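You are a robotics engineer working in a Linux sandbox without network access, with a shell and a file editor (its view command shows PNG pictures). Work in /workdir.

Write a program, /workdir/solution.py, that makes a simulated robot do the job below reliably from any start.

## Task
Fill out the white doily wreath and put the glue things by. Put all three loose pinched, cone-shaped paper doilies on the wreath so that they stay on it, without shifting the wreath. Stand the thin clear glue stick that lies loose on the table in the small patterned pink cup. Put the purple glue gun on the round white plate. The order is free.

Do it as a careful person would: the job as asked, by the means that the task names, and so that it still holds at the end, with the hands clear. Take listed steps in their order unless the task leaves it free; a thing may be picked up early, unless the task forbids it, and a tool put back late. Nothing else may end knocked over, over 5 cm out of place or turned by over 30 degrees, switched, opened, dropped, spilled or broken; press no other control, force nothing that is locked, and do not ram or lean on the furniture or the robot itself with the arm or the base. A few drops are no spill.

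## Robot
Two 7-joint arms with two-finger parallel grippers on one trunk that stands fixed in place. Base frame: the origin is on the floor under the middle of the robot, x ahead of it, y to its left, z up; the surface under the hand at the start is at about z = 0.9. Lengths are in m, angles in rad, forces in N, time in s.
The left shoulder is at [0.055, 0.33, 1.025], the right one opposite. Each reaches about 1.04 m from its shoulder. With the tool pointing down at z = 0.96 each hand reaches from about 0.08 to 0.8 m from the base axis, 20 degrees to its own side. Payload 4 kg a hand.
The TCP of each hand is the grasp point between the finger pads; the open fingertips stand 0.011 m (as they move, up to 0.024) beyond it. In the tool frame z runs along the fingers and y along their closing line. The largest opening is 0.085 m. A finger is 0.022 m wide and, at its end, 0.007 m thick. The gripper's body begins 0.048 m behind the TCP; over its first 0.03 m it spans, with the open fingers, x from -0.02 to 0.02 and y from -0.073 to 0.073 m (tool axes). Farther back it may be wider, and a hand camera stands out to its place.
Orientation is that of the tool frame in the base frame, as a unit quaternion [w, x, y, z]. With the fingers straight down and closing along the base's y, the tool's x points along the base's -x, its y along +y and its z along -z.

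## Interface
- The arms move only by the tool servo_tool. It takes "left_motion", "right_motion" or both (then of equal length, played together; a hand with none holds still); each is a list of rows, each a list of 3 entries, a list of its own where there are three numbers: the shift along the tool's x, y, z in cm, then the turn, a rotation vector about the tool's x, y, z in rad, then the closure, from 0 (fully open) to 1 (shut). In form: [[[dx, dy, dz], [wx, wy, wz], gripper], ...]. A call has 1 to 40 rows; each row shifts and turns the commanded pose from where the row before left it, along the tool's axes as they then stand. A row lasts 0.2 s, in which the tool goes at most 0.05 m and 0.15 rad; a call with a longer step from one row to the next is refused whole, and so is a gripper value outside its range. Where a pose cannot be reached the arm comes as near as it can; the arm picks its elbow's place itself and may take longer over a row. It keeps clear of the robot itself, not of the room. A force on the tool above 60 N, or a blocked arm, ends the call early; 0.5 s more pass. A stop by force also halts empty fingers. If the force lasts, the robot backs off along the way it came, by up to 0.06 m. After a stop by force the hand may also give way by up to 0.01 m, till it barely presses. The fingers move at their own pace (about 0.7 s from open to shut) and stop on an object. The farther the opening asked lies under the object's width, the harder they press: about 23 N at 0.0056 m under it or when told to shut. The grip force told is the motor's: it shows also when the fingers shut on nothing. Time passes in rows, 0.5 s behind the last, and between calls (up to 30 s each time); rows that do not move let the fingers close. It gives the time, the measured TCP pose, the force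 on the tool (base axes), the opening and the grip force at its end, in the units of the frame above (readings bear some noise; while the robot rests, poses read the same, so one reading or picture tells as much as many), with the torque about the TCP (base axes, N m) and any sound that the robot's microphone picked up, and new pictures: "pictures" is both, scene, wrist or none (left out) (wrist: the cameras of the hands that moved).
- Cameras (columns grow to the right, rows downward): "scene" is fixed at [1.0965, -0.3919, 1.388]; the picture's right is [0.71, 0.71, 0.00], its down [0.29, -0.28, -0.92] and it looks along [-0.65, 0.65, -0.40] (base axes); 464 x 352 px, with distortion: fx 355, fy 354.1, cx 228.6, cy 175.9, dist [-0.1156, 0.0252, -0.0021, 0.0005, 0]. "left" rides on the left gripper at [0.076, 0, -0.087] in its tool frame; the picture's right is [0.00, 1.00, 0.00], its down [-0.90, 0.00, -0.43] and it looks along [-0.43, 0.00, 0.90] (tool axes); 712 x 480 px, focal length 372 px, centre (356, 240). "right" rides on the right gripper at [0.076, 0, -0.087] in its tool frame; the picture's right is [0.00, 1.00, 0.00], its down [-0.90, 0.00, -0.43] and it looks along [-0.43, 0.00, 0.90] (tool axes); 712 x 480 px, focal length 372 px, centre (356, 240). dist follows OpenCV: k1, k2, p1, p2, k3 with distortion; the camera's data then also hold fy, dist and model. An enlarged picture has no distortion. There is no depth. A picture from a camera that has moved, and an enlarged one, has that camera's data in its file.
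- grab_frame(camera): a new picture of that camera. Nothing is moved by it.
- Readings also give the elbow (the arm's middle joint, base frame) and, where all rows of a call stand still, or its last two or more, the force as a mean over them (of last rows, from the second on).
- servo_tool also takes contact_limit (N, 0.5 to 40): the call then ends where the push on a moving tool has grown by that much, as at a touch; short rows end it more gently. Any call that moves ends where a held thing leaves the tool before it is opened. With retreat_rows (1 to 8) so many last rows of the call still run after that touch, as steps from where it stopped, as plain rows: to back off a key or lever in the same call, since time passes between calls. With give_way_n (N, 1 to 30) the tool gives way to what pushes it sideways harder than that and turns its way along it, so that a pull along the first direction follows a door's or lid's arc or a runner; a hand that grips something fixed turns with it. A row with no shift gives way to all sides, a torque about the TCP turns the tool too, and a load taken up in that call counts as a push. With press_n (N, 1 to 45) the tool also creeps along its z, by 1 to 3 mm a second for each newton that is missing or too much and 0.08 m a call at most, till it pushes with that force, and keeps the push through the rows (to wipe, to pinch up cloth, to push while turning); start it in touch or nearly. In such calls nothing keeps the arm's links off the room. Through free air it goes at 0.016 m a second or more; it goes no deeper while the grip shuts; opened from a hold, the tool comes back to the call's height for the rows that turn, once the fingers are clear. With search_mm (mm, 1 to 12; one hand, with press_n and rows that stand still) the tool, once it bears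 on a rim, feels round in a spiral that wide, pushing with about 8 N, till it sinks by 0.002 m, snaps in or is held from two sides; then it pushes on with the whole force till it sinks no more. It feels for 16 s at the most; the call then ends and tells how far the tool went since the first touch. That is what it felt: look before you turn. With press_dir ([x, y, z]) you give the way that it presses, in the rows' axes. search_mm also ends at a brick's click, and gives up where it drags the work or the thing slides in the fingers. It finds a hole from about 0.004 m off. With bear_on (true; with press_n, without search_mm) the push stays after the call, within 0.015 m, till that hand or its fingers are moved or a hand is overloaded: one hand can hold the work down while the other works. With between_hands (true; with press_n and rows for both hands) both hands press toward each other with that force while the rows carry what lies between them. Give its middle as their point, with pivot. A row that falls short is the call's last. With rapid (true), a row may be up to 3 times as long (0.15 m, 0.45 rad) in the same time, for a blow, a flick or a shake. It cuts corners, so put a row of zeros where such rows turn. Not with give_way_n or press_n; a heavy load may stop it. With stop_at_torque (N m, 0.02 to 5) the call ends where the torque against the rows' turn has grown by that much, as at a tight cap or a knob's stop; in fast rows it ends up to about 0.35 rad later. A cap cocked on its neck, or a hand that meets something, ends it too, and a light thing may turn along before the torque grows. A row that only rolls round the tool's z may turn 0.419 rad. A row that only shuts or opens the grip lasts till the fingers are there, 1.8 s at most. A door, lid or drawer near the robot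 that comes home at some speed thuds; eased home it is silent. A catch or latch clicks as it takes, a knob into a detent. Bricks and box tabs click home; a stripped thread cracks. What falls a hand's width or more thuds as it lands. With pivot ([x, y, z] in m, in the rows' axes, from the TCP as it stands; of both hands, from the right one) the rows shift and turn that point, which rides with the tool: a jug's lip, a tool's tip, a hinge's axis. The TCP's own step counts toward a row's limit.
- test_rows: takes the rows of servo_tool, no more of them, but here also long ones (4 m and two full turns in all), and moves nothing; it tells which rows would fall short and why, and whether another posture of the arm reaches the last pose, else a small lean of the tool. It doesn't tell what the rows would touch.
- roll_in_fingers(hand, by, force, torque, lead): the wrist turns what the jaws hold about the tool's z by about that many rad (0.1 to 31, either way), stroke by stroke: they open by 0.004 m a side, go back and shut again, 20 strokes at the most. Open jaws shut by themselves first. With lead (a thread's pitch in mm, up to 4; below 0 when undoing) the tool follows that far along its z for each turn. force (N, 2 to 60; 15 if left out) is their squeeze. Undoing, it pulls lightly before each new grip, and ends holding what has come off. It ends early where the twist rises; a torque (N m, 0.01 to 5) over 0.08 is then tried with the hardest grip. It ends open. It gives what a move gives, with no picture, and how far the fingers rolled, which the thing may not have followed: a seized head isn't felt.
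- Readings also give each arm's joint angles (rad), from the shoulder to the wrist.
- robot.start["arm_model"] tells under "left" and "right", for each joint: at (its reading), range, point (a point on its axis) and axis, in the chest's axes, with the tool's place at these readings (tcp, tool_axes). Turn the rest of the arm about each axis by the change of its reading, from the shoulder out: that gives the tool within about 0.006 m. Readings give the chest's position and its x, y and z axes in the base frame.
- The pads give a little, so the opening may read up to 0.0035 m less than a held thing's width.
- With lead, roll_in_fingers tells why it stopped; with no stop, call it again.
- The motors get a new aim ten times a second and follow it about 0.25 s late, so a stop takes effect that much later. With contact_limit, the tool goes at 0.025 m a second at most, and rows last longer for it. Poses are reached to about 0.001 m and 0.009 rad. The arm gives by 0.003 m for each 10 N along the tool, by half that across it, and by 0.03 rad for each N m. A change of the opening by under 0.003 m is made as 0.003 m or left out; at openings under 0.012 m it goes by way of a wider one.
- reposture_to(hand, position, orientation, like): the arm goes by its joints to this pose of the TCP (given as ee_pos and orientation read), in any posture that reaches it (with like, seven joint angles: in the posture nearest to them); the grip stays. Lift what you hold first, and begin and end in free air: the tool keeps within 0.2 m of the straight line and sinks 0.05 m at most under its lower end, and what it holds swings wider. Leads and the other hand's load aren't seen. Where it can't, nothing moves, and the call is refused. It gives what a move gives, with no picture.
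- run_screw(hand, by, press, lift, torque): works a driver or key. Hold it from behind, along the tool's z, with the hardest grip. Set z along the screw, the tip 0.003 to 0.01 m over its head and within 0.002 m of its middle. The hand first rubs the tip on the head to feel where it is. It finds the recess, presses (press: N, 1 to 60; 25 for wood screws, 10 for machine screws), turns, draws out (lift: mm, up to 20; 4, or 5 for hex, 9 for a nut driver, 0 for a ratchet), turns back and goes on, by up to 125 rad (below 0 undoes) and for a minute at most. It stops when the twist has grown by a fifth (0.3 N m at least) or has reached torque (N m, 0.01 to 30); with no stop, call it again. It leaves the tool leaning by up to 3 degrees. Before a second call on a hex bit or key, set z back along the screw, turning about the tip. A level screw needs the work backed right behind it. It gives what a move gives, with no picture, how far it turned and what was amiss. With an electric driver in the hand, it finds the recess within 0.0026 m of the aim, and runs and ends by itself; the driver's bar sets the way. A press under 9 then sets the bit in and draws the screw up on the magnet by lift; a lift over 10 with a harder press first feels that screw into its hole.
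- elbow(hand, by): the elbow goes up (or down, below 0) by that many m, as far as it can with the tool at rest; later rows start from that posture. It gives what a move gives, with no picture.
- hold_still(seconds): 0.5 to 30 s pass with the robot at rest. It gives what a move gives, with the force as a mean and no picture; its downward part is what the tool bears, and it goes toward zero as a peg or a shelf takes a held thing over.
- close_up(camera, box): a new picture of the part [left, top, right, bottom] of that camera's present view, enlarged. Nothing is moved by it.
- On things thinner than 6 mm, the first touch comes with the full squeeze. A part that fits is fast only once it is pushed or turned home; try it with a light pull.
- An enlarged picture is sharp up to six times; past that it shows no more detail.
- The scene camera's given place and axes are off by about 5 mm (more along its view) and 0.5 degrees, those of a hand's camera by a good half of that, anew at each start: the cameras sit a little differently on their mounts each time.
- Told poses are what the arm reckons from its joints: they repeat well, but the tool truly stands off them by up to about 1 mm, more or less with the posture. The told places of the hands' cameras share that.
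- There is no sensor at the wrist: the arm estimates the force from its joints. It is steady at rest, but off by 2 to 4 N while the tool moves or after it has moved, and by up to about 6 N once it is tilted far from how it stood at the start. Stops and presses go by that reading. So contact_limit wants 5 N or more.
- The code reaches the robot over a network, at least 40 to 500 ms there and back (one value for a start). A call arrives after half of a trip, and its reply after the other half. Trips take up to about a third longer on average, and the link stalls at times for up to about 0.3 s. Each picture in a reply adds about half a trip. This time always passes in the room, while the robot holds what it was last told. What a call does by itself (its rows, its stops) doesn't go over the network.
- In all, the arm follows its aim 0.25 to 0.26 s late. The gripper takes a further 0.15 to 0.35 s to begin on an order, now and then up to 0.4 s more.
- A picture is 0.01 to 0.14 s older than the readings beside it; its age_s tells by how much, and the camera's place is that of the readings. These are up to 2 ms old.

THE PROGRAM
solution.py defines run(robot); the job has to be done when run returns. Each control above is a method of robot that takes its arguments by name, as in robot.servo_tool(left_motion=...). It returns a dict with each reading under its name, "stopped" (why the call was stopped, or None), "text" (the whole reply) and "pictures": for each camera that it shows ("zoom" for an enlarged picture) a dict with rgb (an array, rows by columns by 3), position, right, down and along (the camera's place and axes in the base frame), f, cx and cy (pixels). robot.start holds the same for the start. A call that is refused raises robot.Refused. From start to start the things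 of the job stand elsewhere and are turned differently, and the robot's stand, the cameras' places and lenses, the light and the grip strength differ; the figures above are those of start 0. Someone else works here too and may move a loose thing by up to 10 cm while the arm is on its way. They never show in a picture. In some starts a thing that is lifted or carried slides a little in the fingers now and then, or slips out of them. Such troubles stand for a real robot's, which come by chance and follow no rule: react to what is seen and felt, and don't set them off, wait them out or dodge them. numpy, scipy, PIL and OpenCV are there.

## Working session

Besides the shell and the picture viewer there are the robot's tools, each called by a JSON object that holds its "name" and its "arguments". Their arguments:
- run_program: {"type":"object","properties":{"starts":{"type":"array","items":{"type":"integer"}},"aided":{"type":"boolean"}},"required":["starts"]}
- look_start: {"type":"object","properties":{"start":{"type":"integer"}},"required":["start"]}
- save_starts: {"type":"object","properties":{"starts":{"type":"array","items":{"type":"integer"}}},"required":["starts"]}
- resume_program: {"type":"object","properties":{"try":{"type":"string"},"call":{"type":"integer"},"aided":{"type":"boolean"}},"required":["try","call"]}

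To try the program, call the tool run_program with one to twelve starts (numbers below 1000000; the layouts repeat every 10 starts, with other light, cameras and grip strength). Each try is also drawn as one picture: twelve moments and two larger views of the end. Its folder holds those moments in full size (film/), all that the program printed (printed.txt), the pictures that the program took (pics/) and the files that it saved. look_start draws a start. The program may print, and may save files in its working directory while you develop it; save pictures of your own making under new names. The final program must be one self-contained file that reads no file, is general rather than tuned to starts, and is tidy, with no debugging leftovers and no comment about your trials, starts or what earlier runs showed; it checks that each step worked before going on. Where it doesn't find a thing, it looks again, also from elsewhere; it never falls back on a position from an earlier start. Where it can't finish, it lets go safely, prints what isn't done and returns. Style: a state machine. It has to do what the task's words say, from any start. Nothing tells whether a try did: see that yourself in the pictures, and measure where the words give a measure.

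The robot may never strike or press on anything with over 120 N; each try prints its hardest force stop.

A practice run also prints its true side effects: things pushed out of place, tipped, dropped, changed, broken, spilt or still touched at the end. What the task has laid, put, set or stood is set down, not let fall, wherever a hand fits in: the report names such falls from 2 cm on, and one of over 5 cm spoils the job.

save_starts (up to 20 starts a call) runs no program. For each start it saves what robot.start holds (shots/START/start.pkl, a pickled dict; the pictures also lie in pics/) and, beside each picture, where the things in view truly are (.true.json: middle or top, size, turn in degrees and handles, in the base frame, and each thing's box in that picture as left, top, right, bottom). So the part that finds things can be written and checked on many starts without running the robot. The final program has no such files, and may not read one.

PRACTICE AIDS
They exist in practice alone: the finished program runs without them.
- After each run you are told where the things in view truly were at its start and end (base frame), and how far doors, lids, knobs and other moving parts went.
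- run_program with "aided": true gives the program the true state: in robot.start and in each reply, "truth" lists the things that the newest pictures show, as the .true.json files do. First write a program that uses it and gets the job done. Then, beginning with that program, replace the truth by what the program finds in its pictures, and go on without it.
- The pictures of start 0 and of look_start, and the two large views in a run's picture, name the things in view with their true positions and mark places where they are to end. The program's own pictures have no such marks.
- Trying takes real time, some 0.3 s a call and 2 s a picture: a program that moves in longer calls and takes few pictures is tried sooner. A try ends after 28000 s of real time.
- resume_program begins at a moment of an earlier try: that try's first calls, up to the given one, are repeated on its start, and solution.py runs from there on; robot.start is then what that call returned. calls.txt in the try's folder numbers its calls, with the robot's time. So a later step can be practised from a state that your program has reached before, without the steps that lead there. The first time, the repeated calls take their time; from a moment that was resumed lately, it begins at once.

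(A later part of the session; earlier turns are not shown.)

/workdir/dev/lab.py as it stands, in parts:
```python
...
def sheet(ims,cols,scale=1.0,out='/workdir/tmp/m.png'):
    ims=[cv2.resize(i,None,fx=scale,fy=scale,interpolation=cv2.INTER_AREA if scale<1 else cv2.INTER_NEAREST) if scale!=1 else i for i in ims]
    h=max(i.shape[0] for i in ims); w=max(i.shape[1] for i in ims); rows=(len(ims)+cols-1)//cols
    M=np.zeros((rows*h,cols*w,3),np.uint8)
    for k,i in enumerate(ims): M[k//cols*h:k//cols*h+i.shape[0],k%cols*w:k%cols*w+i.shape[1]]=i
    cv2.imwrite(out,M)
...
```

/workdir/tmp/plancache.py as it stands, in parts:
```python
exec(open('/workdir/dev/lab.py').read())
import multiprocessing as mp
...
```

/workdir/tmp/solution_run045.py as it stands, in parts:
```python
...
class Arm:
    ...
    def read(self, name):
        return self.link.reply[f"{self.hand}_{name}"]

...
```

{"name": "run_program", "arguments": {"starts": [87,89,90,91,92,93,94,95,96,98,106,108]}}

```text
start 87: the program ran to its end; ended at 485 s after 175 calls; force stops 0; side effects: none; picture: runs/045_start87/film.png
truly, at the start (base frame, m): pinched doily middle [0.633, 0.148, 0.919], its own corners [[0.605, 0.124, 0.962], [0.608, 0.192, 0.921], [0.619, 0.202, 0.906], [0.598, 0.122, 0.954]], 33% lying open; doily wreath middle [0.643, 0.441, 0.958], turned 0.0 degrees; pinched doily middle [0.6, 0.045, 0.922], its own corners [[0.566, 0.094, 0.932], [0.584, 0.0, 0.942], [0.584, -0.008, 0.929], [0.57, 0.091, 0.942]], 24% lying open; pinched doily middle [0.758, 0.148, 0.917], its own corners [[0.787, 0.121, 0.951], [0.717, 0.115, 0.906], [0.706, 0.126, 0.913], [0.799, 0.12, 0.942]], 32% lying open; glue stick middle [0.244, 0.226, 0.903], turned 100.0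 degrees; candle cup top [0.213, 0.056, 0.904], turned -110.0 degrees; hot glue gun middle [0.278, 0.428, 0.92], turned -40.0 degrees; side plate middle [0.43, 0.16, 0.91], turned 0.0 degrees; glue stick in the gun middle [0.275, 0.43, 0.969], slid to 0.0 (shut 0.0, open 0.036); bare foam ring middle [0.35, -0.14, 0.913], turned 0.0 degrees; small cup middle [0.213, 0.056, 0.935], turned -110.0 degrees
truly, at the end (base frame, m): pinched doily middle [0.521, 0.527, 1.005], its own corners [[0.482, 0.488, 1.019], [0.514, 0.558, 1.045], [0.53, 0.573, 1.04], [0.475, 0.497, 1.015]], 39% lying open; doily wreath middle [0.643, 0.441, 0.958], turned 0.0 degrees; pinched doily middle [0.53, 0.336, 1.003], its own corners [[0.502, 0.383, 1.029], [0.516, 0.289, 1.018], [0.513, 0.283, 1.004], [0.509, 0.378, 1.037]], 27% lying open; pinched doily middle [0.624, 0.573, 1.007], its own corners [[0.65, 0.607, 1.035], [0.658, 0.53, 1.002], [0.654, 0.526, 1.01], [0.648, 0.621, 1.024]], 32% lying open; glue stick middle [0.213, 0.054, 0.955], turned -57.0 degrees; candle cup top [0.213, 0.056, 0.904], turned -110.0 degrees; hot glue gun middle [0.434, 0.16, 0.926], turned -41.0 degrees; side plate middle [0.43, 0.16, 0.91], turned 0.0 degrees; glue stick in the gun middle [0.431, 0.163, 0.975], slid to 0.0 (shut 0.0, open 0.036); glue drip tile middle [0.385, -0.43, 0.903], turned 0.0 degrees; coral ribbon spool middle [0.255, -0.435, 0.913], turned 30.0 degrees; jar of pearl beads middle [0.46, -0.55, 0.935], turned 0.0 degrees; spare ribbon middle [0.405, -0.33, 0.9], its own corners [[0.584, -0.354, 0.9], [0.585, -0.316, 0.9], [0.226, -0.306, 0.9], [0.225, -0.344, 0.9]], 100% lying open; turquoise ribbon spool middle [0.255, -0.55, 0.921], turned 30.0 degrees; wooden craft stick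 middle [0.54, -0.427, 0.901], turned 0.0 degrees; wooden craft stick middle [0.54, -0.4, 0.901], turned -2.0 degrees
truly, parts that move: glue stick in the gun slides from 0 (shut) to 36 (open) mm: 0 at the start, 0 to 0 on the way, 0 at the end; glue gun trigger slides from 0 (shut) to 8 (open) mm: -0 at the start, -0 to -0 on the way, -0 at the end
lift_stick: a thing is no longer where it was seen
All done.

start 89: the program ran to its end; ended at 443 s after 141 calls; force stops 0; side effects: none; picture: runs/045_start89/film.png
truly, at the start (base frame, m): pinched doily middle [0.683, 0.148, 0.919], its own corners [[0.655, 0.124, 0.962], [0.658, 0.192, 0.921], [0.669, 0.202, 0.906], [0.648, 0.122, 0.954]], 33% lying open; doily wreath middle [0.693, 0.441, 0.958], turned 0.0 degrees; pinched doily middle [0.65, 0.045, 0.922], its own corners [[0.616, 0.094, 0.932], [0.634, 0.0, 0.942], [0.634, -0.008, 0.929], [0.62, 0.091, 0.942]], 24% lying open; pinched doily middle [0.808, 0.148, 0.917], its own corners [[0.837, 0.121, 0.951], [0.767, 0.115, 0.906], [0.756, 0.126, 0.913], [0.849, 0.12, 0.942]], 32% lying open; glue stick middle [0.294, 0.226, 0.903], turned 100.0 degrees; candle cup top [0.286, 0.136, 0.904], turned 2.0 degrees; hot glue gun middle [0.328, 0.428, 0.92], turned -40.0 degrees; side plate middle [0.48, 0.16, 0.91], turned 0.0 degrees; bare foam ring middle [0.4, -0.14, 0.913], turned 0.0 degrees; glue stick in the gun middle [0.325, 0.43, 0.969], slid to 0.0 (shut 0.0, open 0.036); small cup middle [0.286, 0.136, 0.935], turned 2.0 degrees; glue gun trigger middle [0.323, 0.432, 0.925], slid to -0.0 (shut 0.0, open 0.008); spare ribbon middle [0.455, -0.33, 0.9], its own corners [[0.634, -0.354, 0.9], [0.635, -0.316, 0.9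], [0.276, -0.306, 0.9], [0.275, -0.344, 0.9]], 100% lying open
truly, at the end (base frame, m): pinched doily middle [0.681, 0.57, 1.004], its own corners [[0.671, 0.517, 1.023], [0.641, 0.593, 1.026], [0.646, 0.614, 1.019], [0.662, 0.518, 1.014]], 38% lying open; doily wreath middle [0.693, 0.441, 0.958], turned 0.0 degrees; pinched doily middle [0.551, 0.482, 0.993], its own corners [[0.565, 0.492, 1.051], [0.506, 0.457, 0.985], [0.5, 0.467, 0.975], [0.567, 0.481, 1.05]], 28% lying open; pinched doily middle [0.609, 0.318, 0.996], its own corners [[0.594, 0.285, 1.035], [0.569, 0.354, 0.993], [0.58, 0.368, 0.995], [0.59, 0.277, 1.027]], 33% lying open; glue stick middle [0.289, 0.135, 0.955], turned -123.0 degrees; candle cup top [0.286, 0.136, 0.904], turned 2.0 degrees; hot glue gun middle [0.481, 0.16, 0.926], turned -41.0 degrees; side plate middle [0.48, 0.16, 0.91], turned 0.0 degrees; glue stick in the gun middle [0.479, 0.162, 0.975], slid to 0.0 (shut 0.0, open 0.036); coral ribbon spool middle [0.305, -0.435, 0.913], turned 30.0 degrees; glue drip tile middle [0.435, -0.43, 0.903], turned 0.0 degrees; turquoise ribbon spool middle [0.305, -0.55, 0.921], turned 30.0 degrees; spare ribbon middle [0.455, -0.33, 0.9], its own corners [[0.634, -0.354, 0.9], [0.635, -0.316, 0.9], [0.276, -0.306, 0.9], [0.275, -0.344, 0.9]], 100% lying open; jar of pearl beads middle [0.51, -0.55, 0.935], turned 0.0 degrees; wooden craft stick middle [0.59, -0.427, 0.901], turned 0.0 degrees; wooden craft stick middle [0.59, -0.4, 0.901], turned -2.0 degrees
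truly, parts that move: glue stick in the gun slides from 0 (shut) to 36 (open) mm: 0 at the start, 0 to 0 on the way, 0 at the end; glue gun trigger slides from 0 (shut) to 8 (open) mm: -0 at the start, -0 to -0 on the way, -0 at the end
All done.

start 90: the program ran to its end; ended at 456 s after 157 calls; force stops 0; side effects: none; picture: runs/045_start90/film.png
truly, at the start (base frame, m): pinched doily middle [0.583, 0.048, 0.919], its own corners [[0.555, 0.024, 0.962], [0.558, 0.092, 0.921], [0.569, 0.102, 0.906], [0.548, 0.022, 0.954]], 33% lying open; doily wreath middle [0.593, 0.341, 0.958], turned 0.0 degrees; pinched doily middle [0.55, -0.055, 0.922], its own corners [[0.516, -0.006, 0.932], [0.534, -0.1, 0.942], [0.534, -0.108, 0.929], [0.52, -0.009, 0.942]], 24% lying open; pinched doily middle [0.708, 0.048, 0.917], its own corners [[0.737, 0.021, 0.951], [0.667, 0.015, 0.906], [0.656, 0.026, 0.913], [0.749, 0.02, 0.942]], 32% lying open; glue stick middle [0.194, 0.126, 0.903], turned 100.0 degrees; candle cup top [0.162, 0.011, 0.904], turned 5.0 degrees; hot glue gun middle [0.228, 0.328, 0.92], turned -40.0 degrees; side plate middle [0.38, 0.06, 0.91], turned 0.0 degrees; glue stick in the gun middle [0.225, 0.33, 0.969], slid to 0.0 (shut 0.0, open 0.036); bare foam ring middle [0.3, -0.24, 0.913], turned 0.0 degrees; small cup middle [0.162, 0.011, 0.935], turned 5.0 degrees
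truly, at the end (base frame, m): pinched doily middle [0.485, 0.412, 1.005], its own corners [[0.522, 0.37, 1.017], [0.446, 0.394, 1.03], [0.431, 0.411, 1.025], [0.513, 0.365, 1.008]], 38% lying open; doily wreath middle [0.593, 0.341, 0.958], turned 0.0 degrees; pinched doily middle [0.603, 0.483, 1.006], its own corners [[0.602, 0.534, 1.037], [0.574, 0.444, 1.024], [0.566, 0.441, 1.011], [0.607, 0.527, 1.044]], 28% lying open; pinched doily middle [0.477, 0.234, 0.997], its own corners [[0.499, 0.196, 1.024], [0.424, 0.226, 1.004], [0.422, 0.241, 1.011], [0.504, 0.189, 1.013]], 35% lying open; glue stick middle [0.164, 0.011, 0.955], turned -122.0 degrees; candle cup top [0.162, 0.011, 0.904], turned 5.0 degrees; hot glue gun middle [0.383, 0.058, 0.926], turned -40.0 degrees; side plate middle [0.38, 0.06, 0.91], turned 0.0 degrees; spare ribbon middle [0.355, -0.43, 0.9], its own corners [[0.534, -0.454, 0.9], [0.535, -0.416, 0.9], [0.176, -0.406, 0.9], [0.175, -0.444, 0.9]], 100% lying open; glue drip tile middle [0.335, -0.53, 0.903], turned 0.0 degrees; glue stick in the gun middle [0.38, 0.06, 0.975], slid to 0.0 (shut 0.0, open 0.036); wooden craft stick middle [0.49, -0.5, 0.901], turned -2.0 degrees; wooden craft stick middle [0.49, -0.527, 0.901], turned 0.0 degrees; bare foam ring middle [0.3, -0.24, 0.913], turned 0.0 degrees; coral ribbon spool middle [0.205, -0.535, 0.913], turned 30.0 degrees; wooden craft stick middle [0.49, -0.554, 0.901], turned 2.0 degrees
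truly, parts that move: glue stick in the gun slides from 0 (shut) to 36 (open) mm: 0 at the start, 0 to 0 on the way, 0 at the end; glue gun trigger slides from 0 (shut) to 8 (open) mm: -0 at the start, -0 to -0 on the way, -0 at the end
pick_doily: a thing is no longer where it was seen
All done.

start 91: the program ran to its end; ended at 398 s after 138 calls; force stops 0; side effects: none; picture: runs/045_start91/film.png
truly, at the start (base frame, m): pinched doily middle [0.583, 0.048, 0.919], its own corners [[0.555, 0.024, 0.962], [0.558, 0.092, 0.921], [0.569, 0.102, 0.906], [0.548, 0.022, 0.954]], 33% lying open; doily wreath middle [0.593, 0.341, 0.958], turned 0.0 degrees; pinched doily middle [0.55, -0.055, 0.922], its own corners [[0.516, -0.006, 0.932], [0.534, -0.1, 0.942], [0.534, -0.108, 0.929], [0.52, -0.009, 0.942]], 24% lying open; pinched doily middle [0.708, 0.048, 0.917], its own corners [[0.737, 0.021, 0.951], [0.667, 0.015, 0.906], [0.656, 0.026, 0.913], [0.749, 0.02, 0.942]], 32% lying open; glue stick middle [0.194, 0.126, 0.903], turned 100.0 degrees; candle cup top [0.166, -0.062, 0.904], turned -153.0 degrees; hot glue gun middle [0.228, 0.328, 0.92], turned -40.0 degrees; side plate middle [0.384, 0.01, 0.91], turned -178.0 degrees; small cup middle [0.166, -0.062, 0.935], turned -153.0 degrees; bare foam ring middle [0.3, -0.24, 0.913], turned 0.0 degrees
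truly, at the end (base frame, m): pinched doily middle [0.47, 0.424, 1.01], its own corners [[0.435, 0.404, 1.05], [0.473, 0.472, 1.026], [0.487, 0.479, 1.012], [0.428, 0.409, 1.043]], 36% lying open; doily wreath middle [0.593, 0.341, 0.958], turned 0.0 degrees; pinched doily middle [0.572, 0.476, 1.013], its own corners [[0.547, 0.522, 1.043], [0.559, 0.429, 1.029], [0.554, 0.424, 1.015], [0.554, 0.517, 1.05]], 28% lying open; pinched doily middle [0.481, 0.233, 0.996], its own corners [[0.506, 0.207, 1.034], [0.433, 0.206, 0.991], [0.429, 0.215, 0.999], [0.521, 0.204, 1.025]], 33% lying open; glue stick middle [0.163, -0.067, 0.955], turned 31.0 degrees; candle cup top [0.166, -0.062, 0.904], turned -153.0 degrees; hot glue gun middle [0.384, 0.007, 0.926], turned -41.0 degrees; side plate middle [0.384, 0.01, 0.91], turned -178.0 degrees; spare ribbon middle [0.355, -0.43, 0.9], its own corners [[0.534, -0.454, 0.9], [0.535, -0.416, 0.9], [0.176, -0.406, 0.9], [0.175, -0.444, 0.9]], 100% lying open; glue drip tile middle [0.335, -0.53, 0.903], turned 0.0 degrees; wooden craft stick middle [0.49, -0.5, 0.901], turned -2.0 degrees; wooden craft stick middle [0.49, -0.527, 0.901], turned 0.0 degrees; bare foam ring middle [0.3, -0.24, 0.913], turned 0.0 degrees; coral ribbon spool middle [0.205, -0.535, 0.913], turned 30.0 degrees; glue stick in the gun middle [0.381, 0.01, 0.975], slid to 0.0 (shut 0.0, open 0.036); wooden craft stick middle [0.49, -0.554, 0.901], turned 2.0 degrees
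truly, parts that move: glue stick in the gun slides from 0 (shut) to 36 (open) mm: 0 at the start, 0 to 0 on the way, 0 at the end; glue gun trigger slides from 0 (shut) to 8 (open) mm: -0 at the start, -0 to -0 on the way, -0 at the end
All done.

start 92: the program ran to its end; ended at 467 s after 168 calls; force stops 0; side effects: none; picture: runs/045_start92/film.png
truly, at the start (base frame, m): pinched doily middle [0.683, 0.098, 0.919], its own corners [[0.655, 0.074, 0.962], [0.658, 0.142, 0.921], [0.669, 0.152, 0.906], [0.648, 0.072, 0.954]], 33% lying open; doily wreath middle [0.693, 0.391, 0.958], turned 0.0 degrees; pinched doily middle [0.65, -0.005, 0.922], its own corners [[0.616, 0.044, 0.932], [0.634, -0.05, 0.942], [0.634, -0.058, 0.929], [0.62, 0.041, 0.942]], 24% lying open; pinched doily middle [0.808, 0.098, 0.917], its own corners [[0.837, 0.071, 0.951], [0.767, 0.065, 0.906], [0.756, 0.076, 0.913], [0.849, 0.07, 0.942]], 32% lying open; glue stick middle [0.294, 0.176, 0.903], turned 100.0 degrees; candle cup top [0.263, -0.004, 0.904], turned -66.0 degrees; hot glue gun middle [0.328, 0.378, 0.92], turned -40.0 degrees; side plate middle [0.48, 0.11, 0.91], turned 0.0 degrees; glue stick in the gun middle [0.325, 0.38, 0.969], slid to 0.0 (shut 0.0, open 0.036); small cup middle [0.263, -0.004, 0.935], turned -66.0 degrees; bare foam ring middle [0.4, -0.19, 0.913], turned 0.0 degrees
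truly, at the end (base frame, m): pinched doily middle [0.564, 0.458, 1.008], its own corners [[0.508, 0.467, 1.015], [0.581, 0.489, 1.044], [0.604, 0.485, 1.041], [0.514, 0.479, 1.011]], 38% lying open; doily wreath middle [0.693, 0.391, 0.958], turned 0.0 degrees; pinched doily middle [0.693, 0.537, 1.012], its own corners [[0.663, 0.579, 1.043], [0.686, 0.488, 1.027], [0.681, 0.483, 1.013], [0.671, 0.575, 1.05]], 27% lying open; pinched doily middle [0.581, 0.281, 0.997], its own corners [[0.612, 0.257, 1.032], [0.536, 0.251, 0.996], [0.526, 0.265, 1.0], [0.62, 0.252, 1.023]], 34% lying open; glue stick middle [0.266, -0.005, 0.955], turned -114.0 degrees; candle cup top [0.263, -0.004, 0.904], turned -66.0 degrees; hot glue gun middle [0.481, 0.112, 0.926], turned -40.0 degrees; side plate middle [0.48, 0.11, 0.91], turned 0.0 degrees; glue stick in the gun middle [0.479, 0.114, 0.975], slid to 0.0 (shut 0.0, open 0.036); coral ribbon spool middle [0.305, -0.485, 0.913], turned 30.0 degrees; glue drip tile middle [0.435, -0.48, 0.903], turned 0.0 degrees; spare ribbon middle [0.455, -0.38, 0.9], its own corners [[0.634, -0.404, 0.9], [0.635, -0.366, 0.9], [0.276, -0.356, 0.9], [0.275, -0.394, 0.9]], 100% lying open; turquoise ribbon spool middle [0.305, -0.6, 0.921], turned 30.0 degrees; jar of pearl beads middle [0.51, -0.6, 0.935], turned 0.0 degrees; bare foam ring middle [0.4, -0.19, 0.913], turned 0.0 degrees; wooden craft stick middle [0.59, -0.45, 0.901], turned -2.0 degrees
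truly, parts that move: glue stick in the gun slides from 0 (shut) to 36 (open) mm: 0 at the start, 0 to 0 on the way, 0 at the end; glue gun trigger slides from 0 (shut) to 8 (open) mm: -0 at the start, -0 to -0 on the way, -0 at the end
pick_doily: a thing is no longer where it was seen
All done.

start 93: the program ran to its end; ended at 484 s after 179 calls; force stops 0; side effects: none; picture: runs/045_start93/film.png
truly, at the start (base frame, m): pinched doily middle [0.633, 0.098, 0.919], its own corners [[0.605, 0.074, 0.962], [0.608, 0.142, 0.921], [0.619, 0.152, 0.906], [0.598, 0.072, 0.954]], 33% lying open; doily wreath middle [0.643, 0.391, 0.958], turned 0.0 degrees; pinched doily middle [0.6, -0.005, 0.922], its own corners [[0.566, 0.044, 0.932], [0.584, -0.05, 0.942], [0.584, -0.058, 0.929], [0.57, 0.041, 0.942]], 24% lying open; pinched doily middle [0.758, 0.098, 0.917], its own corners [[0.787, 0.071, 0.951], [0.717, 0.065, 0.906], [0.706, 0.076, 0.913], [0.799, 0.07, 0.942]], 32% lying open; glue stick middle [0.244, 0.176, 0.903], turned 100.0 degrees; candle cup top [0.248, 0.084, 0.904], turned -173.0 degrees; hot glue gun middle [0.278, 0.378, 0.92], turned -40.0 degrees; side plate middle [0.43, 0.11, 0.91], turned 0.0 degrees; glue stick in the gun middle [0.275, 0.38, 0.969], slid to 0.0 (shut 0.0, open 0.036); small cup middle [0.248, 0.084, 0.935], turned -173.0 degrees; bare foam ring middle [0.35, -0.19, 0.913], turned 0.0 degrees
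truly, at the end (base frame, m): pinched doily middle [0.522, 0.48, 1.006], its own corners [[0.484, 0.446, 1.03], [0.518, 0.52, 1.037], [0.533, 0.532, 1.028], [0.476, 0.454, 1.024]], 39% lying open; doily wreath middle [0.643, 0.391, 0.958], turned 0.0 degrees; pinched doily middle [0.626, 0.525, 1.011], its own corners [[0.613, 0.575, 1.042], [0.603, 0.482, 1.028], [0.596, 0.478, 1.014], [0.62, 0.569, 1.049]], 28% lying open; pinched doily middle [0.538, 0.275, 0.999], its own corners [[0.552, 0.233, 1.029], [0.484, 0.275, 1.0], [0.483, 0.292, 1.006], [0.554, 0.226, 1.018]], 34% lying open; glue stick middle [0.249, 0.078, 0.955], turned -89.0 degrees; candle cup top [0.248, 0.084, 0.904], turned -173.0 degrees; hot glue gun middle [0.431, 0.106, 0.926], turned -40.0 degrees; side plate middle [0.43, 0.11, 0.91], turned 0.0 degrees; glue stick in the gun middle [0.429, 0.109, 0.975], slid to 0.0 (shut 0.0, open 0.036); glue drip tile middle [0.385, -0.48, 0.903], turned 0.0 degrees; spare ribbon middle [0.405, -0.38, 0.9], its own corners [[0.584, -0.404, 0.9], [0.585, -0.366, 0.9], [0.226, -0.356, 0.9], [0.225, -0.394, 0.9]], 100% lying open; coral ribbon spool middle [0.255, -0.485, 0.913], turned 30.0 degrees; jar of pearl beads middle [0.46, -0.6, 0.935], turned 0.0 degrees; glue gun trigger middle [0.427, 0.11, 0.931], slid to -0.0 (shut 0.0, open 0.008); turquoise ribbon spool middle [0.255, -0.6, 0.921], turned 30.0 degrees; wooden craft stick middle [0.54, -0.45, 0.901], turned -2.0 degrees
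truly, parts that move: glue stick in the gun slides from 0 (shut) to 36 (open) mm: 0 at the start, 0 to 0 on the way, 0 at the end; glue gun trigger slides from 0 (shut) to 8 (open) mm: -0 at the start, -0 to -0 on the way, -0 at the end
lift_stick: a thing is no longer where it was seen
All done.

start 94: the program ran to its end; ended at 430 s after 159 calls; force stops 0; side effects: none; picture: runs/045_start94/film.png
truly, at the start (base frame, m): pinched doily middle [0.583, 0.098, 0.919], its own corners [[0.555, 0.074, 0.962], [0.558, 0.142, 0.921], [0.569, 0.152, 0.906], [0.548, 0.072, 0.954]], 33% lying open; doily wreath middle [0.593, 0.391, 0.958], turned 0.0 degrees; pinched doily middle [0.55, -0.005, 0.922], its own corners [[0.516, 0.044, 0.932], [0.534, -0.05, 0.942], [0.534, -0.058, 0.929], [0.52, 0.041, 0.942]], 24% lying open; pinched doily middle [0.708, 0.098, 0.917], its own corners [[0.737, 0.071, 0.951], [0.667, 0.065, 0.906], [0.656, 0.076, 0.913], [0.749, 0.07, 0.942]], 32% lying open; glue stick middle [0.194, 0.176, 0.903], turned 100.0 degrees; candle cup top [0.21, 0.056, 0.904], turned 131.0 degrees; hot glue gun middle [0.228, 0.378, 0.92], turned -40.0 degrees; side plate middle [0.38, 0.11, 0.91], turned 0.0 degrees; glue stick in the gun middle [0.225, 0.38, 0.969], slid to 0.0 (shut 0.0, open 0.036); small cup middle [0.21, 0.056, 0.935], turned 131.0 degrees; bare foam ring middle [0.3, -0.19, 0.913], turned 0.0 degrees
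truly, at the end (base frame, m): pinched doily middle [0.598, 0.524, 1.003], its own corners [[0.596, 0.467, 1.01], [0.56, 0.537, 1.034], [0.561, 0.56, 1.03], [0.584, 0.471, 1.004]], 38% lying open; doily wreath middle [0.593, 0.391, 0.958], turned 0.0 degrees; pinched doily middle [0.48, 0.47, 1.01], its own corners [[0.453, 0.516, 1.038], [0.469, 0.422, 1.026], [0.464, 0.416, 1.012], [0.46, 0.511, 1.046]], 27% lying open; pinched doily middle [0.487, 0.276, 1.0], its own corners [[0.493, 0.231, 1.027], [0.434, 0.286, 1.002], [0.437, 0.302, 1.01], [0.495, 0.224, 1.016]], 35% lying open; glue stick middle [0.21, 0.051, 0.955], turned 154.0 degrees; candle cup top [0.21, 0.056, 0.904], turned 131.0 degrees; hot glue gun middle [0.38, 0.11, 0.926], turned -39.0 degrees; side plate middle [0.38, 0.11, 0.91], turned 0.0 degrees; spare ribbon middle [0.355, -0.38, 0.9], its own corners [[0.534, -0.404, 0.9], [0.535, -0.366, 0.9], [0.176, -0.356, 0.9], [0.175, -0.394, 0.9]], 100% lying open; glue drip tile middle [0.335, -0.48, 0.903], turned 0.0 degrees; glue stick in the gun middle [0.377, 0.113, 0.975], slid to 0.0 (shut 0.0, open 0.036); jar of pearl beads middle [0.41, -0.6, 0.935], turned 0.0 degrees; wooden craft stick middle [0.49, -0.45, 0.901], turned -2.0 degrees; wooden craft stick middle [0.49, -0.477, 0.901], turned 0.0 degrees; coral ribbon spool middle [0.205, -0.485, 0.913], turned 30.0 degrees; wooden craft stick middle [0.49, -0.504, 0.901], turned 2.0 degrees
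truly, parts that move: glue stick in the gun slides from 0 (shut) to 36 (open) mm: 0 at the start, 0 to 0 on the way, 0 at the end; glue gun trigger slides from 0 (shut) to 8 (open) mm: -0 at the start, -0 to -0 on the way, -0 at the end
pick_doily: the fingers shut to 0.0000 m
All done.

start 95: the program ran to its end; ended at 442 s after 164 calls; force stops 0; side effects: none; picture: runs/045_start95/film.png
truly, at the start (base frame, m): pinched doily middle [0.683, 0.148, 0.919], its own corners [[0.655, 0.124, 0.962], [0.658, 0.192, 0.921], [0.669, 0.202, 0.906], [0.648, 0.122, 0.954]], 33% lying open; doily wreath middle [0.693, 0.441, 0.958], turned 0.0 degrees; pinched doily middle [0.65, 0.045, 0.922], its own corners [[0.616, 0.094, 0.932], [0.634, 0.0, 0.942], [0.634, -0.008, 0.929], [0.62, 0.091, 0.942]], 24% lying open; pinched doily middle [0.808, 0.148, 0.917], its own corners [[0.837, 0.121, 0.951], [0.767, 0.115, 0.906], [0.756, 0.126, 0.913], [0.849, 0.12, 0.942]], 32% lying open; glue stick middle [0.294, 0.226, 0.903], turned 100.0 degrees; candle cup top [0.312, 0.089, 0.904], turned -159.0 degrees; hot glue gun middle [0.328, 0.428, 0.92], turned -40.0 degrees; side plate middle [0.48, 0.16, 0.91], turned 0.0 degrees; glue stick in the gun middle [0.325, 0.43, 0.969], slid to 0.0 (shut 0.0, open 0.036); small cup middle [0.312, 0.089, 0.935], turned -159.0 degrees; bare foam ring middle [0.4, -0.14, 0.913], turned 0.0 degrees; spare ribbon middle [0.455, -0.33, 0.9], its own corners [[0.634, -0.354, 0.9], [0.635, -0.316, 0.9], [0.276, -0.306, 0.9], [0.275, -0.344, 0.9]], 100% lying open
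truly, at the end (base frame, m): pinched doily middle [0.687, 0.571, 1.003], its own corners [[0.676, 0.518, 1.022], [0.648, 0.594, 1.026], [0.654, 0.615, 1.019], [0.667, 0.52, 1.013]], 38% lying open; doily wreath middle [0.693, 0.441, 0.958], turned 0.0 degrees; pinched doily middle [0.55, 0.482, 0.993], its own corners [[0.565, 0.494, 1.051], [0.505, 0.457, 0.985], [0.5, 0.468, 0.976], [0.566, 0.482, 1.049]], 27% lying open; pinched doily middle [0.584, 0.329, 0.998], its own corners [[0.604, 0.293, 1.029], [0.531, 0.317, 0.998], [0.527, 0.332, 1.004], [0.612, 0.286, 1.019]], 34% lying open; glue stick middle [0.311, 0.083, 0.955], turned 24.0 degrees; candle cup top [0.312, 0.089, 0.904], turned -159.0 degrees; hot glue gun middle [0.485, 0.159, 0.926], turned -40.0 degrees; side plate middle [0.48, 0.16, 0.91], turned 0.0 degrees; glue stick in the gun middle [0.482, 0.162, 0.975], slid to 0.0 (shut 0.0, open 0.036); coral ribbon spool middle [0.305, -0.435, 0.913], turned 30.0 degrees; glue drip tile middle [0.435, -0.43, 0.903], turned 0.0 degrees; turquoise ribbon spool middle [0.305, -0.55, 0.921], turned 30.0 degrees; spare ribbon middle [0.455, -0.33, 0.9], its own corners [[0.634, -0.354, 0.9], [0.635, -0.316, 0.9], [0.276, -0.306, 0.9], [0.275, -0.344, 0.9]], 100% lying open; jar of pearl beads middle [0.51, -0.55, 0.935], turned 0.0 degrees; wooden craft stick middle [0.59, -0.427, 0.901], turned 0.0 degrees; wooden craft stick middle [0.59, -0.4, 0.901], turned -2.0 degrees
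truly, parts that move: glue stick in the gun slides from 0 (shut) to 36 (open) mm: 0 at the start, 0 to 0 on the way, 0 at the end; glue gun trigger slides from 0 (shut) to 8 (open) mm: -0 at the start, -0 to -0 on the way, -0 at the end
All done.

start 96: the program ran to its end; ended at 433 s after 153 calls; force stops 0; side effects: none; picture: runs/045_start96/film.png
truly, at the start (base frame, m): pinched doily middle [0.633, 0.048, 0.919], its own corners [[0.605, 0.024, 0.962], [0.608, 0.092, 0.921], [0.619, 0.102, 0.906], [0.598, 0.022, 0.954]], 33% lying open; doily wreath middle [0.643, 0.341, 0.958], turned 0.0 degrees; pinched doily middle [0.6, -0.055, 0.922], its own corners [[0.566, -0.006, 0.932], [0.584, -0.1, 0.942], [0.584, -0.108, 0.929], [0.57, -0.009, 0.942]], 24% lying open; pinched doily middle [0.758, 0.048, 0.917], its own corners [[0.787, 0.021, 0.951], [0.717, 0.015, 0.906], [0.706, 0.026, 0.913], [0.799, 0.02, 0.942]], 32% lying open; glue stick middle [0.244, 0.126, 0.903], turned 100.0 degrees; candle cup top [0.245, -0.056, 0.904], turned 140.0 degrees; hot glue gun middle [0.278, 0.328, 0.92], turned -40.0 degrees; side plate middle [0.43, 0.06, 0.91], turned 0.0 degrees; small cup middle [0.245, -0.056, 0.935], turned 140.0 degrees; bare foam ring middle [0.35, -0.24, 0.913], turned 0.0 degrees
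truly, at the end (base frame, m): pinched doily middle [0.551, 0.435, 1.011], its own corners [[0.533, 0.383, 1.019], [0.516, 0.457, 1.04], [0.524, 0.478, 1.039], [0.524, 0.386, 1.01]], 37% lying open; doily wreath middle [0.643, 0.341, 0.958], turned 0.0 degrees; pinched doily middle [0.654, 0.484, 1.007], its own corners [[0.648, 0.535, 1.039], [0.629, 0.442, 1.024], [0.621, 0.44, 1.01], [0.654, 0.528, 1.045]], 28% lying open; pinched doily middle [0.529, 0.232, 0.997], its own corners [[0.556, 0.199, 1.028], [0.478, 0.215, 1.0], [0.473, 0.23, 1.006], [0.561, 0.192, 1.018]], 36% lying open; glue stick middle [0.246, -0.058, 0.955], turned -124.0 degrees; candle cup top [0.245, -0.056, 0.904], turned 140.0 degrees; hot glue gun middle [0.431, 0.059, 0.926], turned -40.0 degrees; side plate middle [0.43, 0.06, 0.91], turned 0.0 degrees; spare ribbon middle [0.405, -0.43, 0.9], its own corners [[0.584, -0.454, 0.9], [0.585, -0.416, 0.9], [0.226, -0.406, 0.9], [0.225, -0.444, 0.9]], 100% lying open; glue stick in the gun middle [0.429, 0.061, 0.975], slid to 0.0 (shut 0.0, open 0.036); glue drip tile middle [0.385, -0.53, 0.903], turned 0.0 degrees; coral ribbon spool middle [0.255, -0.535, 0.913], turned 30.0 degrees; bare foam ring middle [0.35, -0.24, 0.913], turned 0.0 degrees; glue gun trigger middle [0.427, 0.063, 0.931], slid to -0.0 (shut 0.0, open 0.008); wooden craft stick middle [0.54, -0.5, 0.901], turned -2.0 degrees; wooden craft stick middle [0.54, -0.527, 0.901], turned 0.0 degrees
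truly, parts that move: glue stick in the gun slides from 0 (shut) to 36 (open) mm: 0 at the start, 0 to 0 on the way, 0 at the end; glue gun trigger slides from 0 (shut) to 8 (open) mm: -0 at the start, -0 to -0 on the way, -0 at the end
pick_doily: a thing is no longer where it was seen
All done.

start 98: the program ran to its end; ended at 383 s after 136 calls; force stops 0; side effects: none; picture: runs/045_start98/film.png
truly, at the start (base frame, m): pinched doily middle [0.633, 0.048, 0.919], its own corners [[0.605, 0.024, 0.962], [0.608, 0.092, 0.921], [0.619, 0.102, 0.906], [0.598, 0.022, 0.954]], 33% lying open; doily wreath middle [0.643, 0.341, 0.958], turned 0.0 degrees; pinched doily middle [0.6, -0.055, 0.922], its own corners [[0.566, -0.006, 0.932], [0.584, -0.1, 0.942], [0.584, -0.108, 0.929], [0.57, -0.009, 0.942]], 24% lying open; pinched doily middle [0.758, 0.048, 0.917], its own corners [[0.787, 0.021, 0.951], [0.717, 0.015, 0.906], [0.706, 0.026, 0.913], [0.799, 0.02, 0.942]], 32% lying open; glue stick middle [0.244, 0.126, 0.903], turned 100.0 degrees; candle cup top [0.258, 0.009, 0.904], turned 60.0 degrees; hot glue gun middle [0.278, 0.328, 0.92], turned -40.0 degrees; side plate middle [0.43, 0.06, 0.91], turned 0.0 degrees; glue stick in the gun middle [0.275, 0.33, 0.969], slid to 0.0 (shut 0.0, open 0.036); small cup middle [0.258, 0.009, 0.935], turned 60.0 degrees; bare foam ring middle [0.35, -0.24, 0.913], turned 0.0 degrees
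truly, at the end (base frame, m): pinched doily middle [0.653, 0.49, 1.006], its own corners [[0.635, 0.461, 1.051], [0.643, 0.536, 1.025], [0.652, 0.547, 1.008], [0.624, 0.464, 1.046]], 35% lying open; doily wreath middle [0.643, 0.341, 0.958], turned 0.0 degrees; pinched doily middle [0.555, 0.438, 1.012], its own corners [[0.534, 0.48, 1.049], [0.539, 0.389, 1.019], [0.533, 0.387, 1.004], [0.541, 0.472, 1.056]], 29% lying open; pinched doily middle [0.523, 0.228, 0.997], its own corners [[0.551, 0.192, 1.025], [0.471, 0.217, 1.006], [0.467, 0.235, 1.012], [0.55, 0.184, 1.014]], 37% lying open; glue stick middle [0.259, 0.002, 0.955], turned -162.0 degrees; candle cup top [0.258, 0.009, 0.904], turned 60.0 degrees; hot glue gun middle [0.434, 0.057, 0.926], turned -39.0 degrees; side plate middle [0.43, 0.06, 0.91], turned 0.0 degrees; spare ribbon middle [0.405, -0.43, 0.9], its own corners [[0.584, -0.454, 0.9], [0.585, -0.416, 0.9], [0.226, -0.406, 0.9], [0.225, -0.444, 0.9]], 100% lying open; glue stick in the gun middle [0.431, 0.059, 0.975], slid to 0.0 (shut 0.0, open 0.036); glue drip tile middle [0.385, -0.53, 0.903], turned 0.0 degrees; coral ribbon spool middle [0.255, -0.535, 0.913], turned 30.0 degrees; bare foam ring middle [0.35, -0.24, 0.913], turned 0.0 degrees; glue gun trigger middle [0.429, 0.061, 0.931], slid to -0.0 (shut 0.0, open 0.008); wooden craft stick middle [0.54, -0.5, 0.901], turned -2.0 degrees; wooden craft stick middle [0.54, -0.527, 0.901], turned 0.0 degrees
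truly, parts that move: glue stick in the gun slides from 0 (shut) to 36 (open) mm: 0 at the start, 0 to 0 on the way, 0 at the end; glue gun trigger slides from 0 (shut) to 8 (open) mm: -0 at the start, -0 to -0 on the way, -0 at the end
All done.

start 106: the program ran to its end; ended at 488 s after 181 calls; force stops 0; side effects: none; picture: runs/045_start106/film.png
truly, at the start (base frame, m): pinched doily middle [0.633, 0.048, 0.919], its own corners [[0.605, 0.024, 0.962], [0.608, 0.092, 0.921], [0.619, 0.102, 0.906], [0.598, 0.022, 0.954]], 33% lying open; doily wreath middle [0.643, 0.341, 0.958], turned 0.0 degrees; pinched doily middle [0.6, -0.055, 0.922], its own corners [[0.566, -0.006, 0.932], [0.584, -0.1, 0.942], [0.584, -0.108, 0.929], [0.57, -0.009, 0.942]], 24% lying open; pinched doily middle [0.758, 0.048, 0.917], its own corners [[0.787, 0.021, 0.951], [0.717, 0.015, 0.906], [0.706, 0.026, 0.913], [0.799, 0.02, 0.942]], 32% lying open; glue stick middle [0.244, 0.126, 0.903], turned 100.0 degrees; candle cup top [0.245, -0.056, 0.904], turned 140.0 degrees; hot glue gun middle [0.278, 0.328, 0.92], turned -40.0 degrees; side plate middle [0.43, 0.06, 0.91], turned 0.0 degrees; glue stick in the gun middle [0.275, 0.33, 0.969], slid to 0.0 (shut 0.0, open 0.036); small cup middle [0.245, -0.056, 0.935], turned 140.0 degrees; bare foam ring middle [0.35, -0.24, 0.913], turned 0.0 degrees
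truly, at the end (base frame, m): pinched doily middle [0.537, 0.435, 1.009], its own corners [[0.497, 0.398, 1.0], [0.516, 0.456, 1.049], [0.53, 0.465, 1.055], [0.493, 0.406, 0.996]], 33% lying open; doily wreath middle [0.643, 0.341, 0.958], turned 0.0 degrees; pinched doily middle [0.653, 0.483, 1.006], its own corners [[0.65, 0.536, 1.036], [0.626, 0.444, 1.026], [0.618, 0.44, 1.013], [0.656, 0.528, 1.043]], 28% lying open; pinched doily middle [0.564, 0.228, 1.003], its own corners [[0.525, 0.197, 1.02], [0.543, 0.277, 1.007], [0.555, 0.283, 1.018], [0.522, 0.192, 1.008]], 31% lying open; glue stick middle [0.242, -0.064, 0.955], turned 50.0 degrees; candle cup top [0.245, -0.056, 0.904], turned 140.0 degrees; hot glue gun middle [0.428, 0.06, 0.926], turned -40.0 degrees; side plate middle [0.43, 0.06, 0.91], turned 0.0 degrees; spare ribbon middle [0.405, -0.43, 0.9], its own corners [[0.584, -0.454, 0.9], [0.585, -0.416, 0.9], [0.226, -0.406, 0.9], [0.225, -0.444, 0.9]], 100% lying open; glue stick in the gun middle [0.426, 0.062, 0.975], slid to 0.0 (shut 0.0, open 0.036); glue drip tile middle [0.385, -0.53, 0.903], turned 0.0 degrees; coral ribbon spool middle [0.255, -0.535, 0.913], turned 30.0 degrees; bare foam ring middle [0.35, -0.24, 0.913], turned 0.0 degrees; glue gun trigger middle [0.423, 0.064, 0.931], slid to -0.0 (shut 0.0, open 0.008); wooden craft stick middle [0.54, -0.5, 0.901], turned -2.0 degrees; wooden craft stick middle [0.54, -0.527, 0.901], turned 0.0 degrees
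truly, parts that move: glue stick in the gun slides from 0 (shut) to 36 (open) mm: 0 at the start, 0 to 0 on the way, 0 at the end; glue gun trigger slides from 0 (shut) to 8 (open) mm: -0 at the start, -0 to -0 on the way, -0 at the end
lift_stick: a thing is no longer where it was seen
pick_doily: a thing is no longer where it was seen
All done.

start 108: the program ran to its end; ended at 504 s after 157 calls; force stops 0; side effects: none; picture: runs/045_start108/film.png
truly, at the start (base frame, m): pinched doily middle [0.633, 0.048, 0.919], its own corners [[0.605, 0.024, 0.962], [0.608, 0.092, 0.921], [0.619, 0.102, 0.906], [0.598, 0.022, 0.954]], 33% lying open; doily wreath middle [0.643, 0.341, 0.958], turned 0.0 degrees; pinched doily middle [0.6, -0.055, 0.922], its own corners [[0.566, -0.006, 0.932], [0.584, -0.1, 0.942], [0.584, -0.108, 0.929], [0.57, -0.009, 0.942]], 24% lying open; pinched doily middle [0.758, 0.048, 0.917], its own corners [[0.787, 0.021, 0.951], [0.717, 0.015, 0.906], [0.706, 0.026, 0.913], [0.799, 0.02, 0.942]], 32% lying open; glue stick middle [0.244, 0.126, 0.903], turned 100.0 degrees; candle cup top [0.258, 0.009, 0.904], turned 60.0 degrees; hot glue gun middle [0.278, 0.328, 0.92], turned -40.0 degrees; side plate middle [0.43, 0.06, 0.91], turned 0.0 degrees; glue stick in the gun middle [0.275, 0.33, 0.969], slid to 0.0 (shut 0.0, open 0.036); glue gun trigger middle [0.273, 0.332, 0.925], slid to -0.0 (shut 0.0, open 0.008); small cup middle [0.258, 0.009, 0.935], turned 60.0 degrees; bare foam ring middle [0.35, -0.24, 0.913], turned 0.0 degrees
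truly, at the end (base frame, m): pinched doily middle [0.529, 0.43, 1.01], its own corners [[0.472, 0.426, 1.014], [0.537, 0.458, 1.05], [0.56, 0.46, 1.048], [0.475, 0.438, 1.012]], 37% lying open; doily wreath middle [0.643, 0.341, 0.958], turned 0.0 degrees; pinched doily middle [0.648, 0.488, 1.012], its own corners [[0.613, 0.528, 1.041], [0.644, 0.439, 1.028], [0.64, 0.433, 1.014], [0.622, 0.525, 1.049]], 29% lying open; pinched doily middle [0.541, 0.221, 0.999], its own corners [[0.546, 0.179, 1.031], [0.488, 0.231, 0.999], [0.49, 0.247, 1.005], [0.55, 0.171, 1.021]], 34% lying open; glue stick middle [0.254, 0.004, 0.955], turned -118.0 degrees; candle cup top [0.258, 0.009, 0.904], turned 60.0 degrees; hot glue gun middle [0.431, 0.059, 0.926], turned -40.0 degrees; side plate middle [0.43, 0.06, 0.91], turned 0.0 degrees; spare ribbon middle [0.405, -0.43, 0.9], its own corners [[0.584, -0.454, 0.9], [0.585, -0.416, 0.9], [0.226, -0.406, 0.9], [0.225, -0.444, 0.9]], 100% lying open; glue stick in the gun middle [0.429, 0.062, 0.975], slid to 0.0 (shut 0.0, open 0.036); glue drip tile middle [0.385, -0.53, 0.903], turned 0.0 degrees; coral ribbon spool middle [0.255, -0.535, 0.913], turned 30.0 degrees; bare foam ring middle [0.35, -0.24, 0.913], turned 0.0 degrees; glue gun trigger middle [0.427, 0.063, 0.931], slid to -0.0 (shut 0.0, open 0.008); wooden craft stick middle [0.54, -0.5, 0.901], turned -2.0 degrees; wooden craft stick middle [0.54, -0.527, 0.901], turned 0.0 degrees
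truly, parts that move: glue stick in the gun slides from 0 (shut) to 36 (open) mm: 0 at the start, 0 to 0 on the way, 0 at the end; glue gun trigger slides from 0 (shut) to 8 (open) mm: -0 at the start, -0 to -0 on the way, -0 at the end
pick_doily: a thing is no longer where it was seen
All done.
```

```bash
cd /workdir && cmp solution.py runs/045_start108/solution.py && echo same && cp solution.py tmp/solution_run045.py && grep -nEi 'debug|truth|open\(|pickle|trial|start [0-9]|earlier run|layout' solution.py; grep -n 'print(' solution.py; grep -nE '^\s*(import|from) ' solution.py; grep -n '  # ' solution.py | cut -c1-150; rm -f tmp/e.png; python3 - <<'E'
exec(open('/workdir/dev/lab.py').read())
ims=[]
for d in sorted(glob.glob('runs/045_*'),key=lambda d:int(d.split('start')[1])):
    i=cv2.imread(sorted(glob.glob(d+'/film/*.png'))[-1]); h,w=i.shape[:2]
    i=cv2.resize(i[int(h*.25):int(h*.86),int(w*.1):int(w*.97)],(520,260),interpolation=cv2.INTER_CUBIC)
    cv2.putText(i,d.split('start')[1],(4,20),0,0.7,(0,0,255),2); ims.append(i)
sheet(ims,3,out='tmp/e.png')
E
for d in runs/045_*; do echo "$(basename $d): $(grep -vc 'All done' $d/printed.txt) retries"; done | tr '\n' ';'
```

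```text
same
1218:                print(f"{state.__name__}: {trouble}")
1394:        print("Not done: " + "; ".join(undone) + "." if undone else "All done.")
6:from collections import Counter
7:from functools import lru_cache
8:from itertools import combinations, product
9:from types import SimpleNamespace
11:import cv2
12:import numpy as np
13:from scipy import ndimage
14:from scipy.spatial import cKDTree
22:PAD_OUTLINE = np.array([[-0.007, 0.0, 0.0], [0.011, 0.0, 0.0]])  # from the fingertip: innermost and topmost in view
26:SIGHT = np.array([-0.27, 0.0, 0.963])  # through the middle of what the fingers leave in view
39:SLANT = np.radians(45)  # lean of the fingers against the stick
41:STICK_BUTT = 0.015  # length of stick behind the pad's corner
45:BITE = 0.033  # depth of paper between the pads
48:WORK_AREA = np.array([[0.125, -0.22], [0.95, 0.65]])  # clear of the robot's stand and of the parked hand
618:    contrast = (ring - beside) / (275 - beside)  # against what is left below white, which glare uses up
1202:             "gun": (0.3, 3), "doily": (0.29, 6)}  # distance, number of pictures
1222:    # -- moving
1290:    # -- looking
1339:    # -- states: the frame
1399:    # -- states: the glue stick
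1490:    # -- states: the doilies
1532:    # -- states: the glue gun
045_start106: 2 retries;045_start108: 1 retries;045_start87: 1 retries;045_start89: 0 retries;045_start90: 1 retries;045_start91: 0 retries;045_start92: 1 retries;045_start93: 1 retries;045_start94: 1 retries;045_start95: 0 retries;045_start96: 1 retries;045_start98: 0 retries;
```

View /workdir/tmp/e.png

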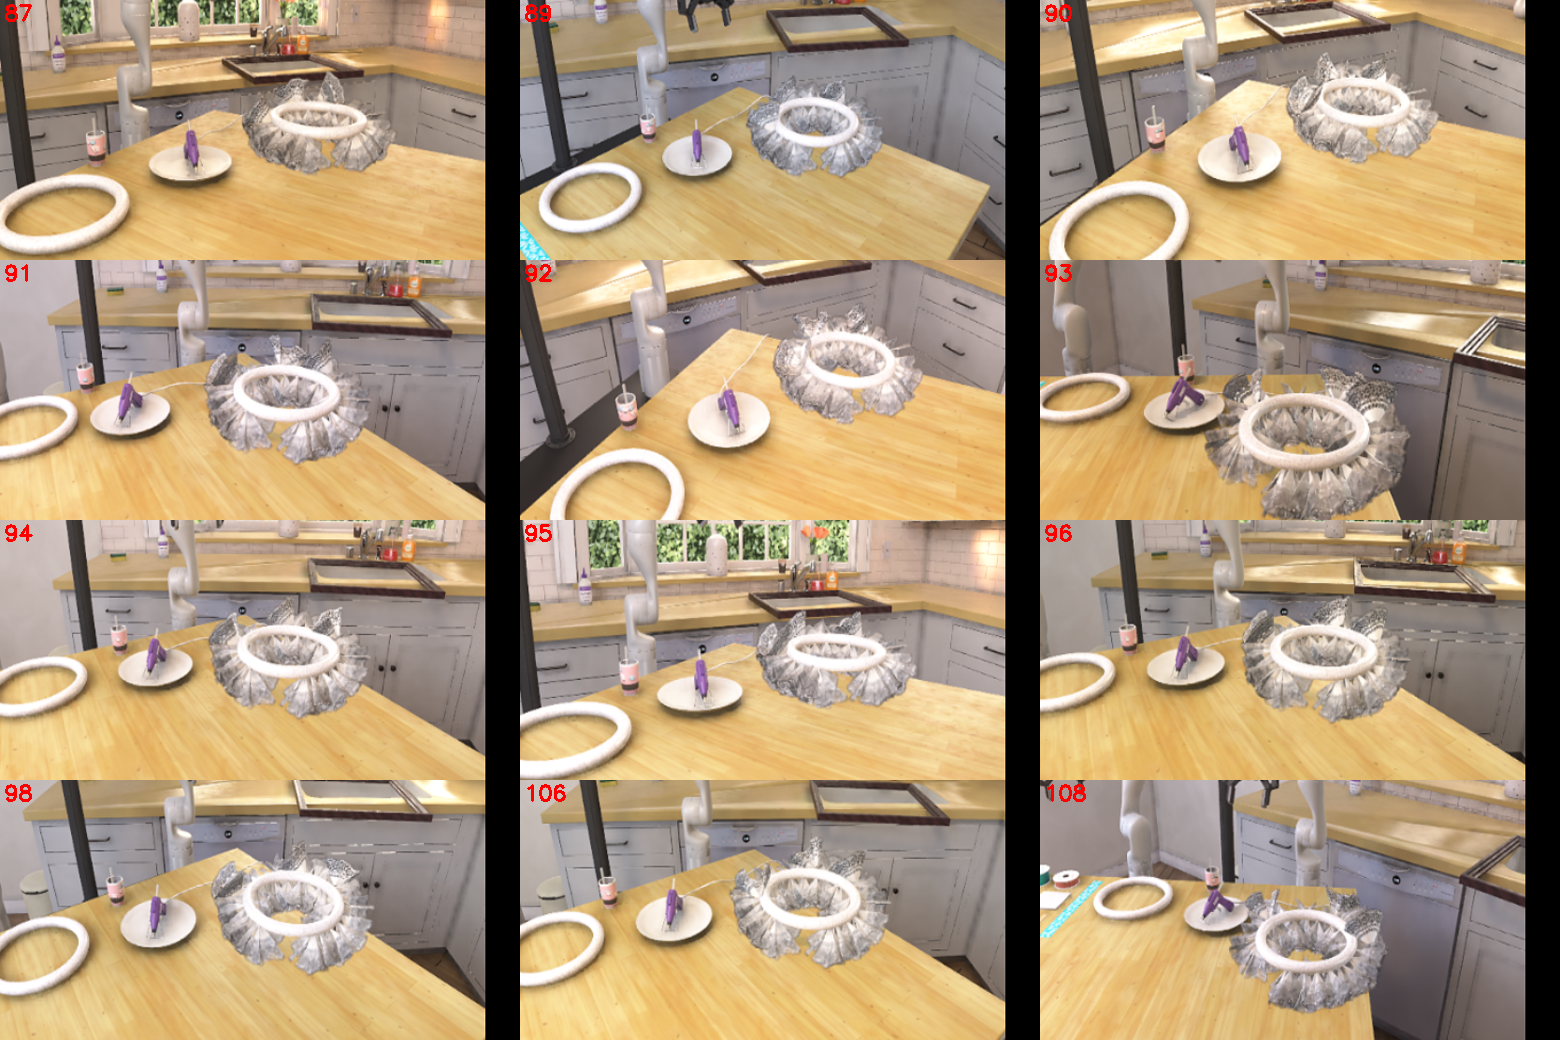

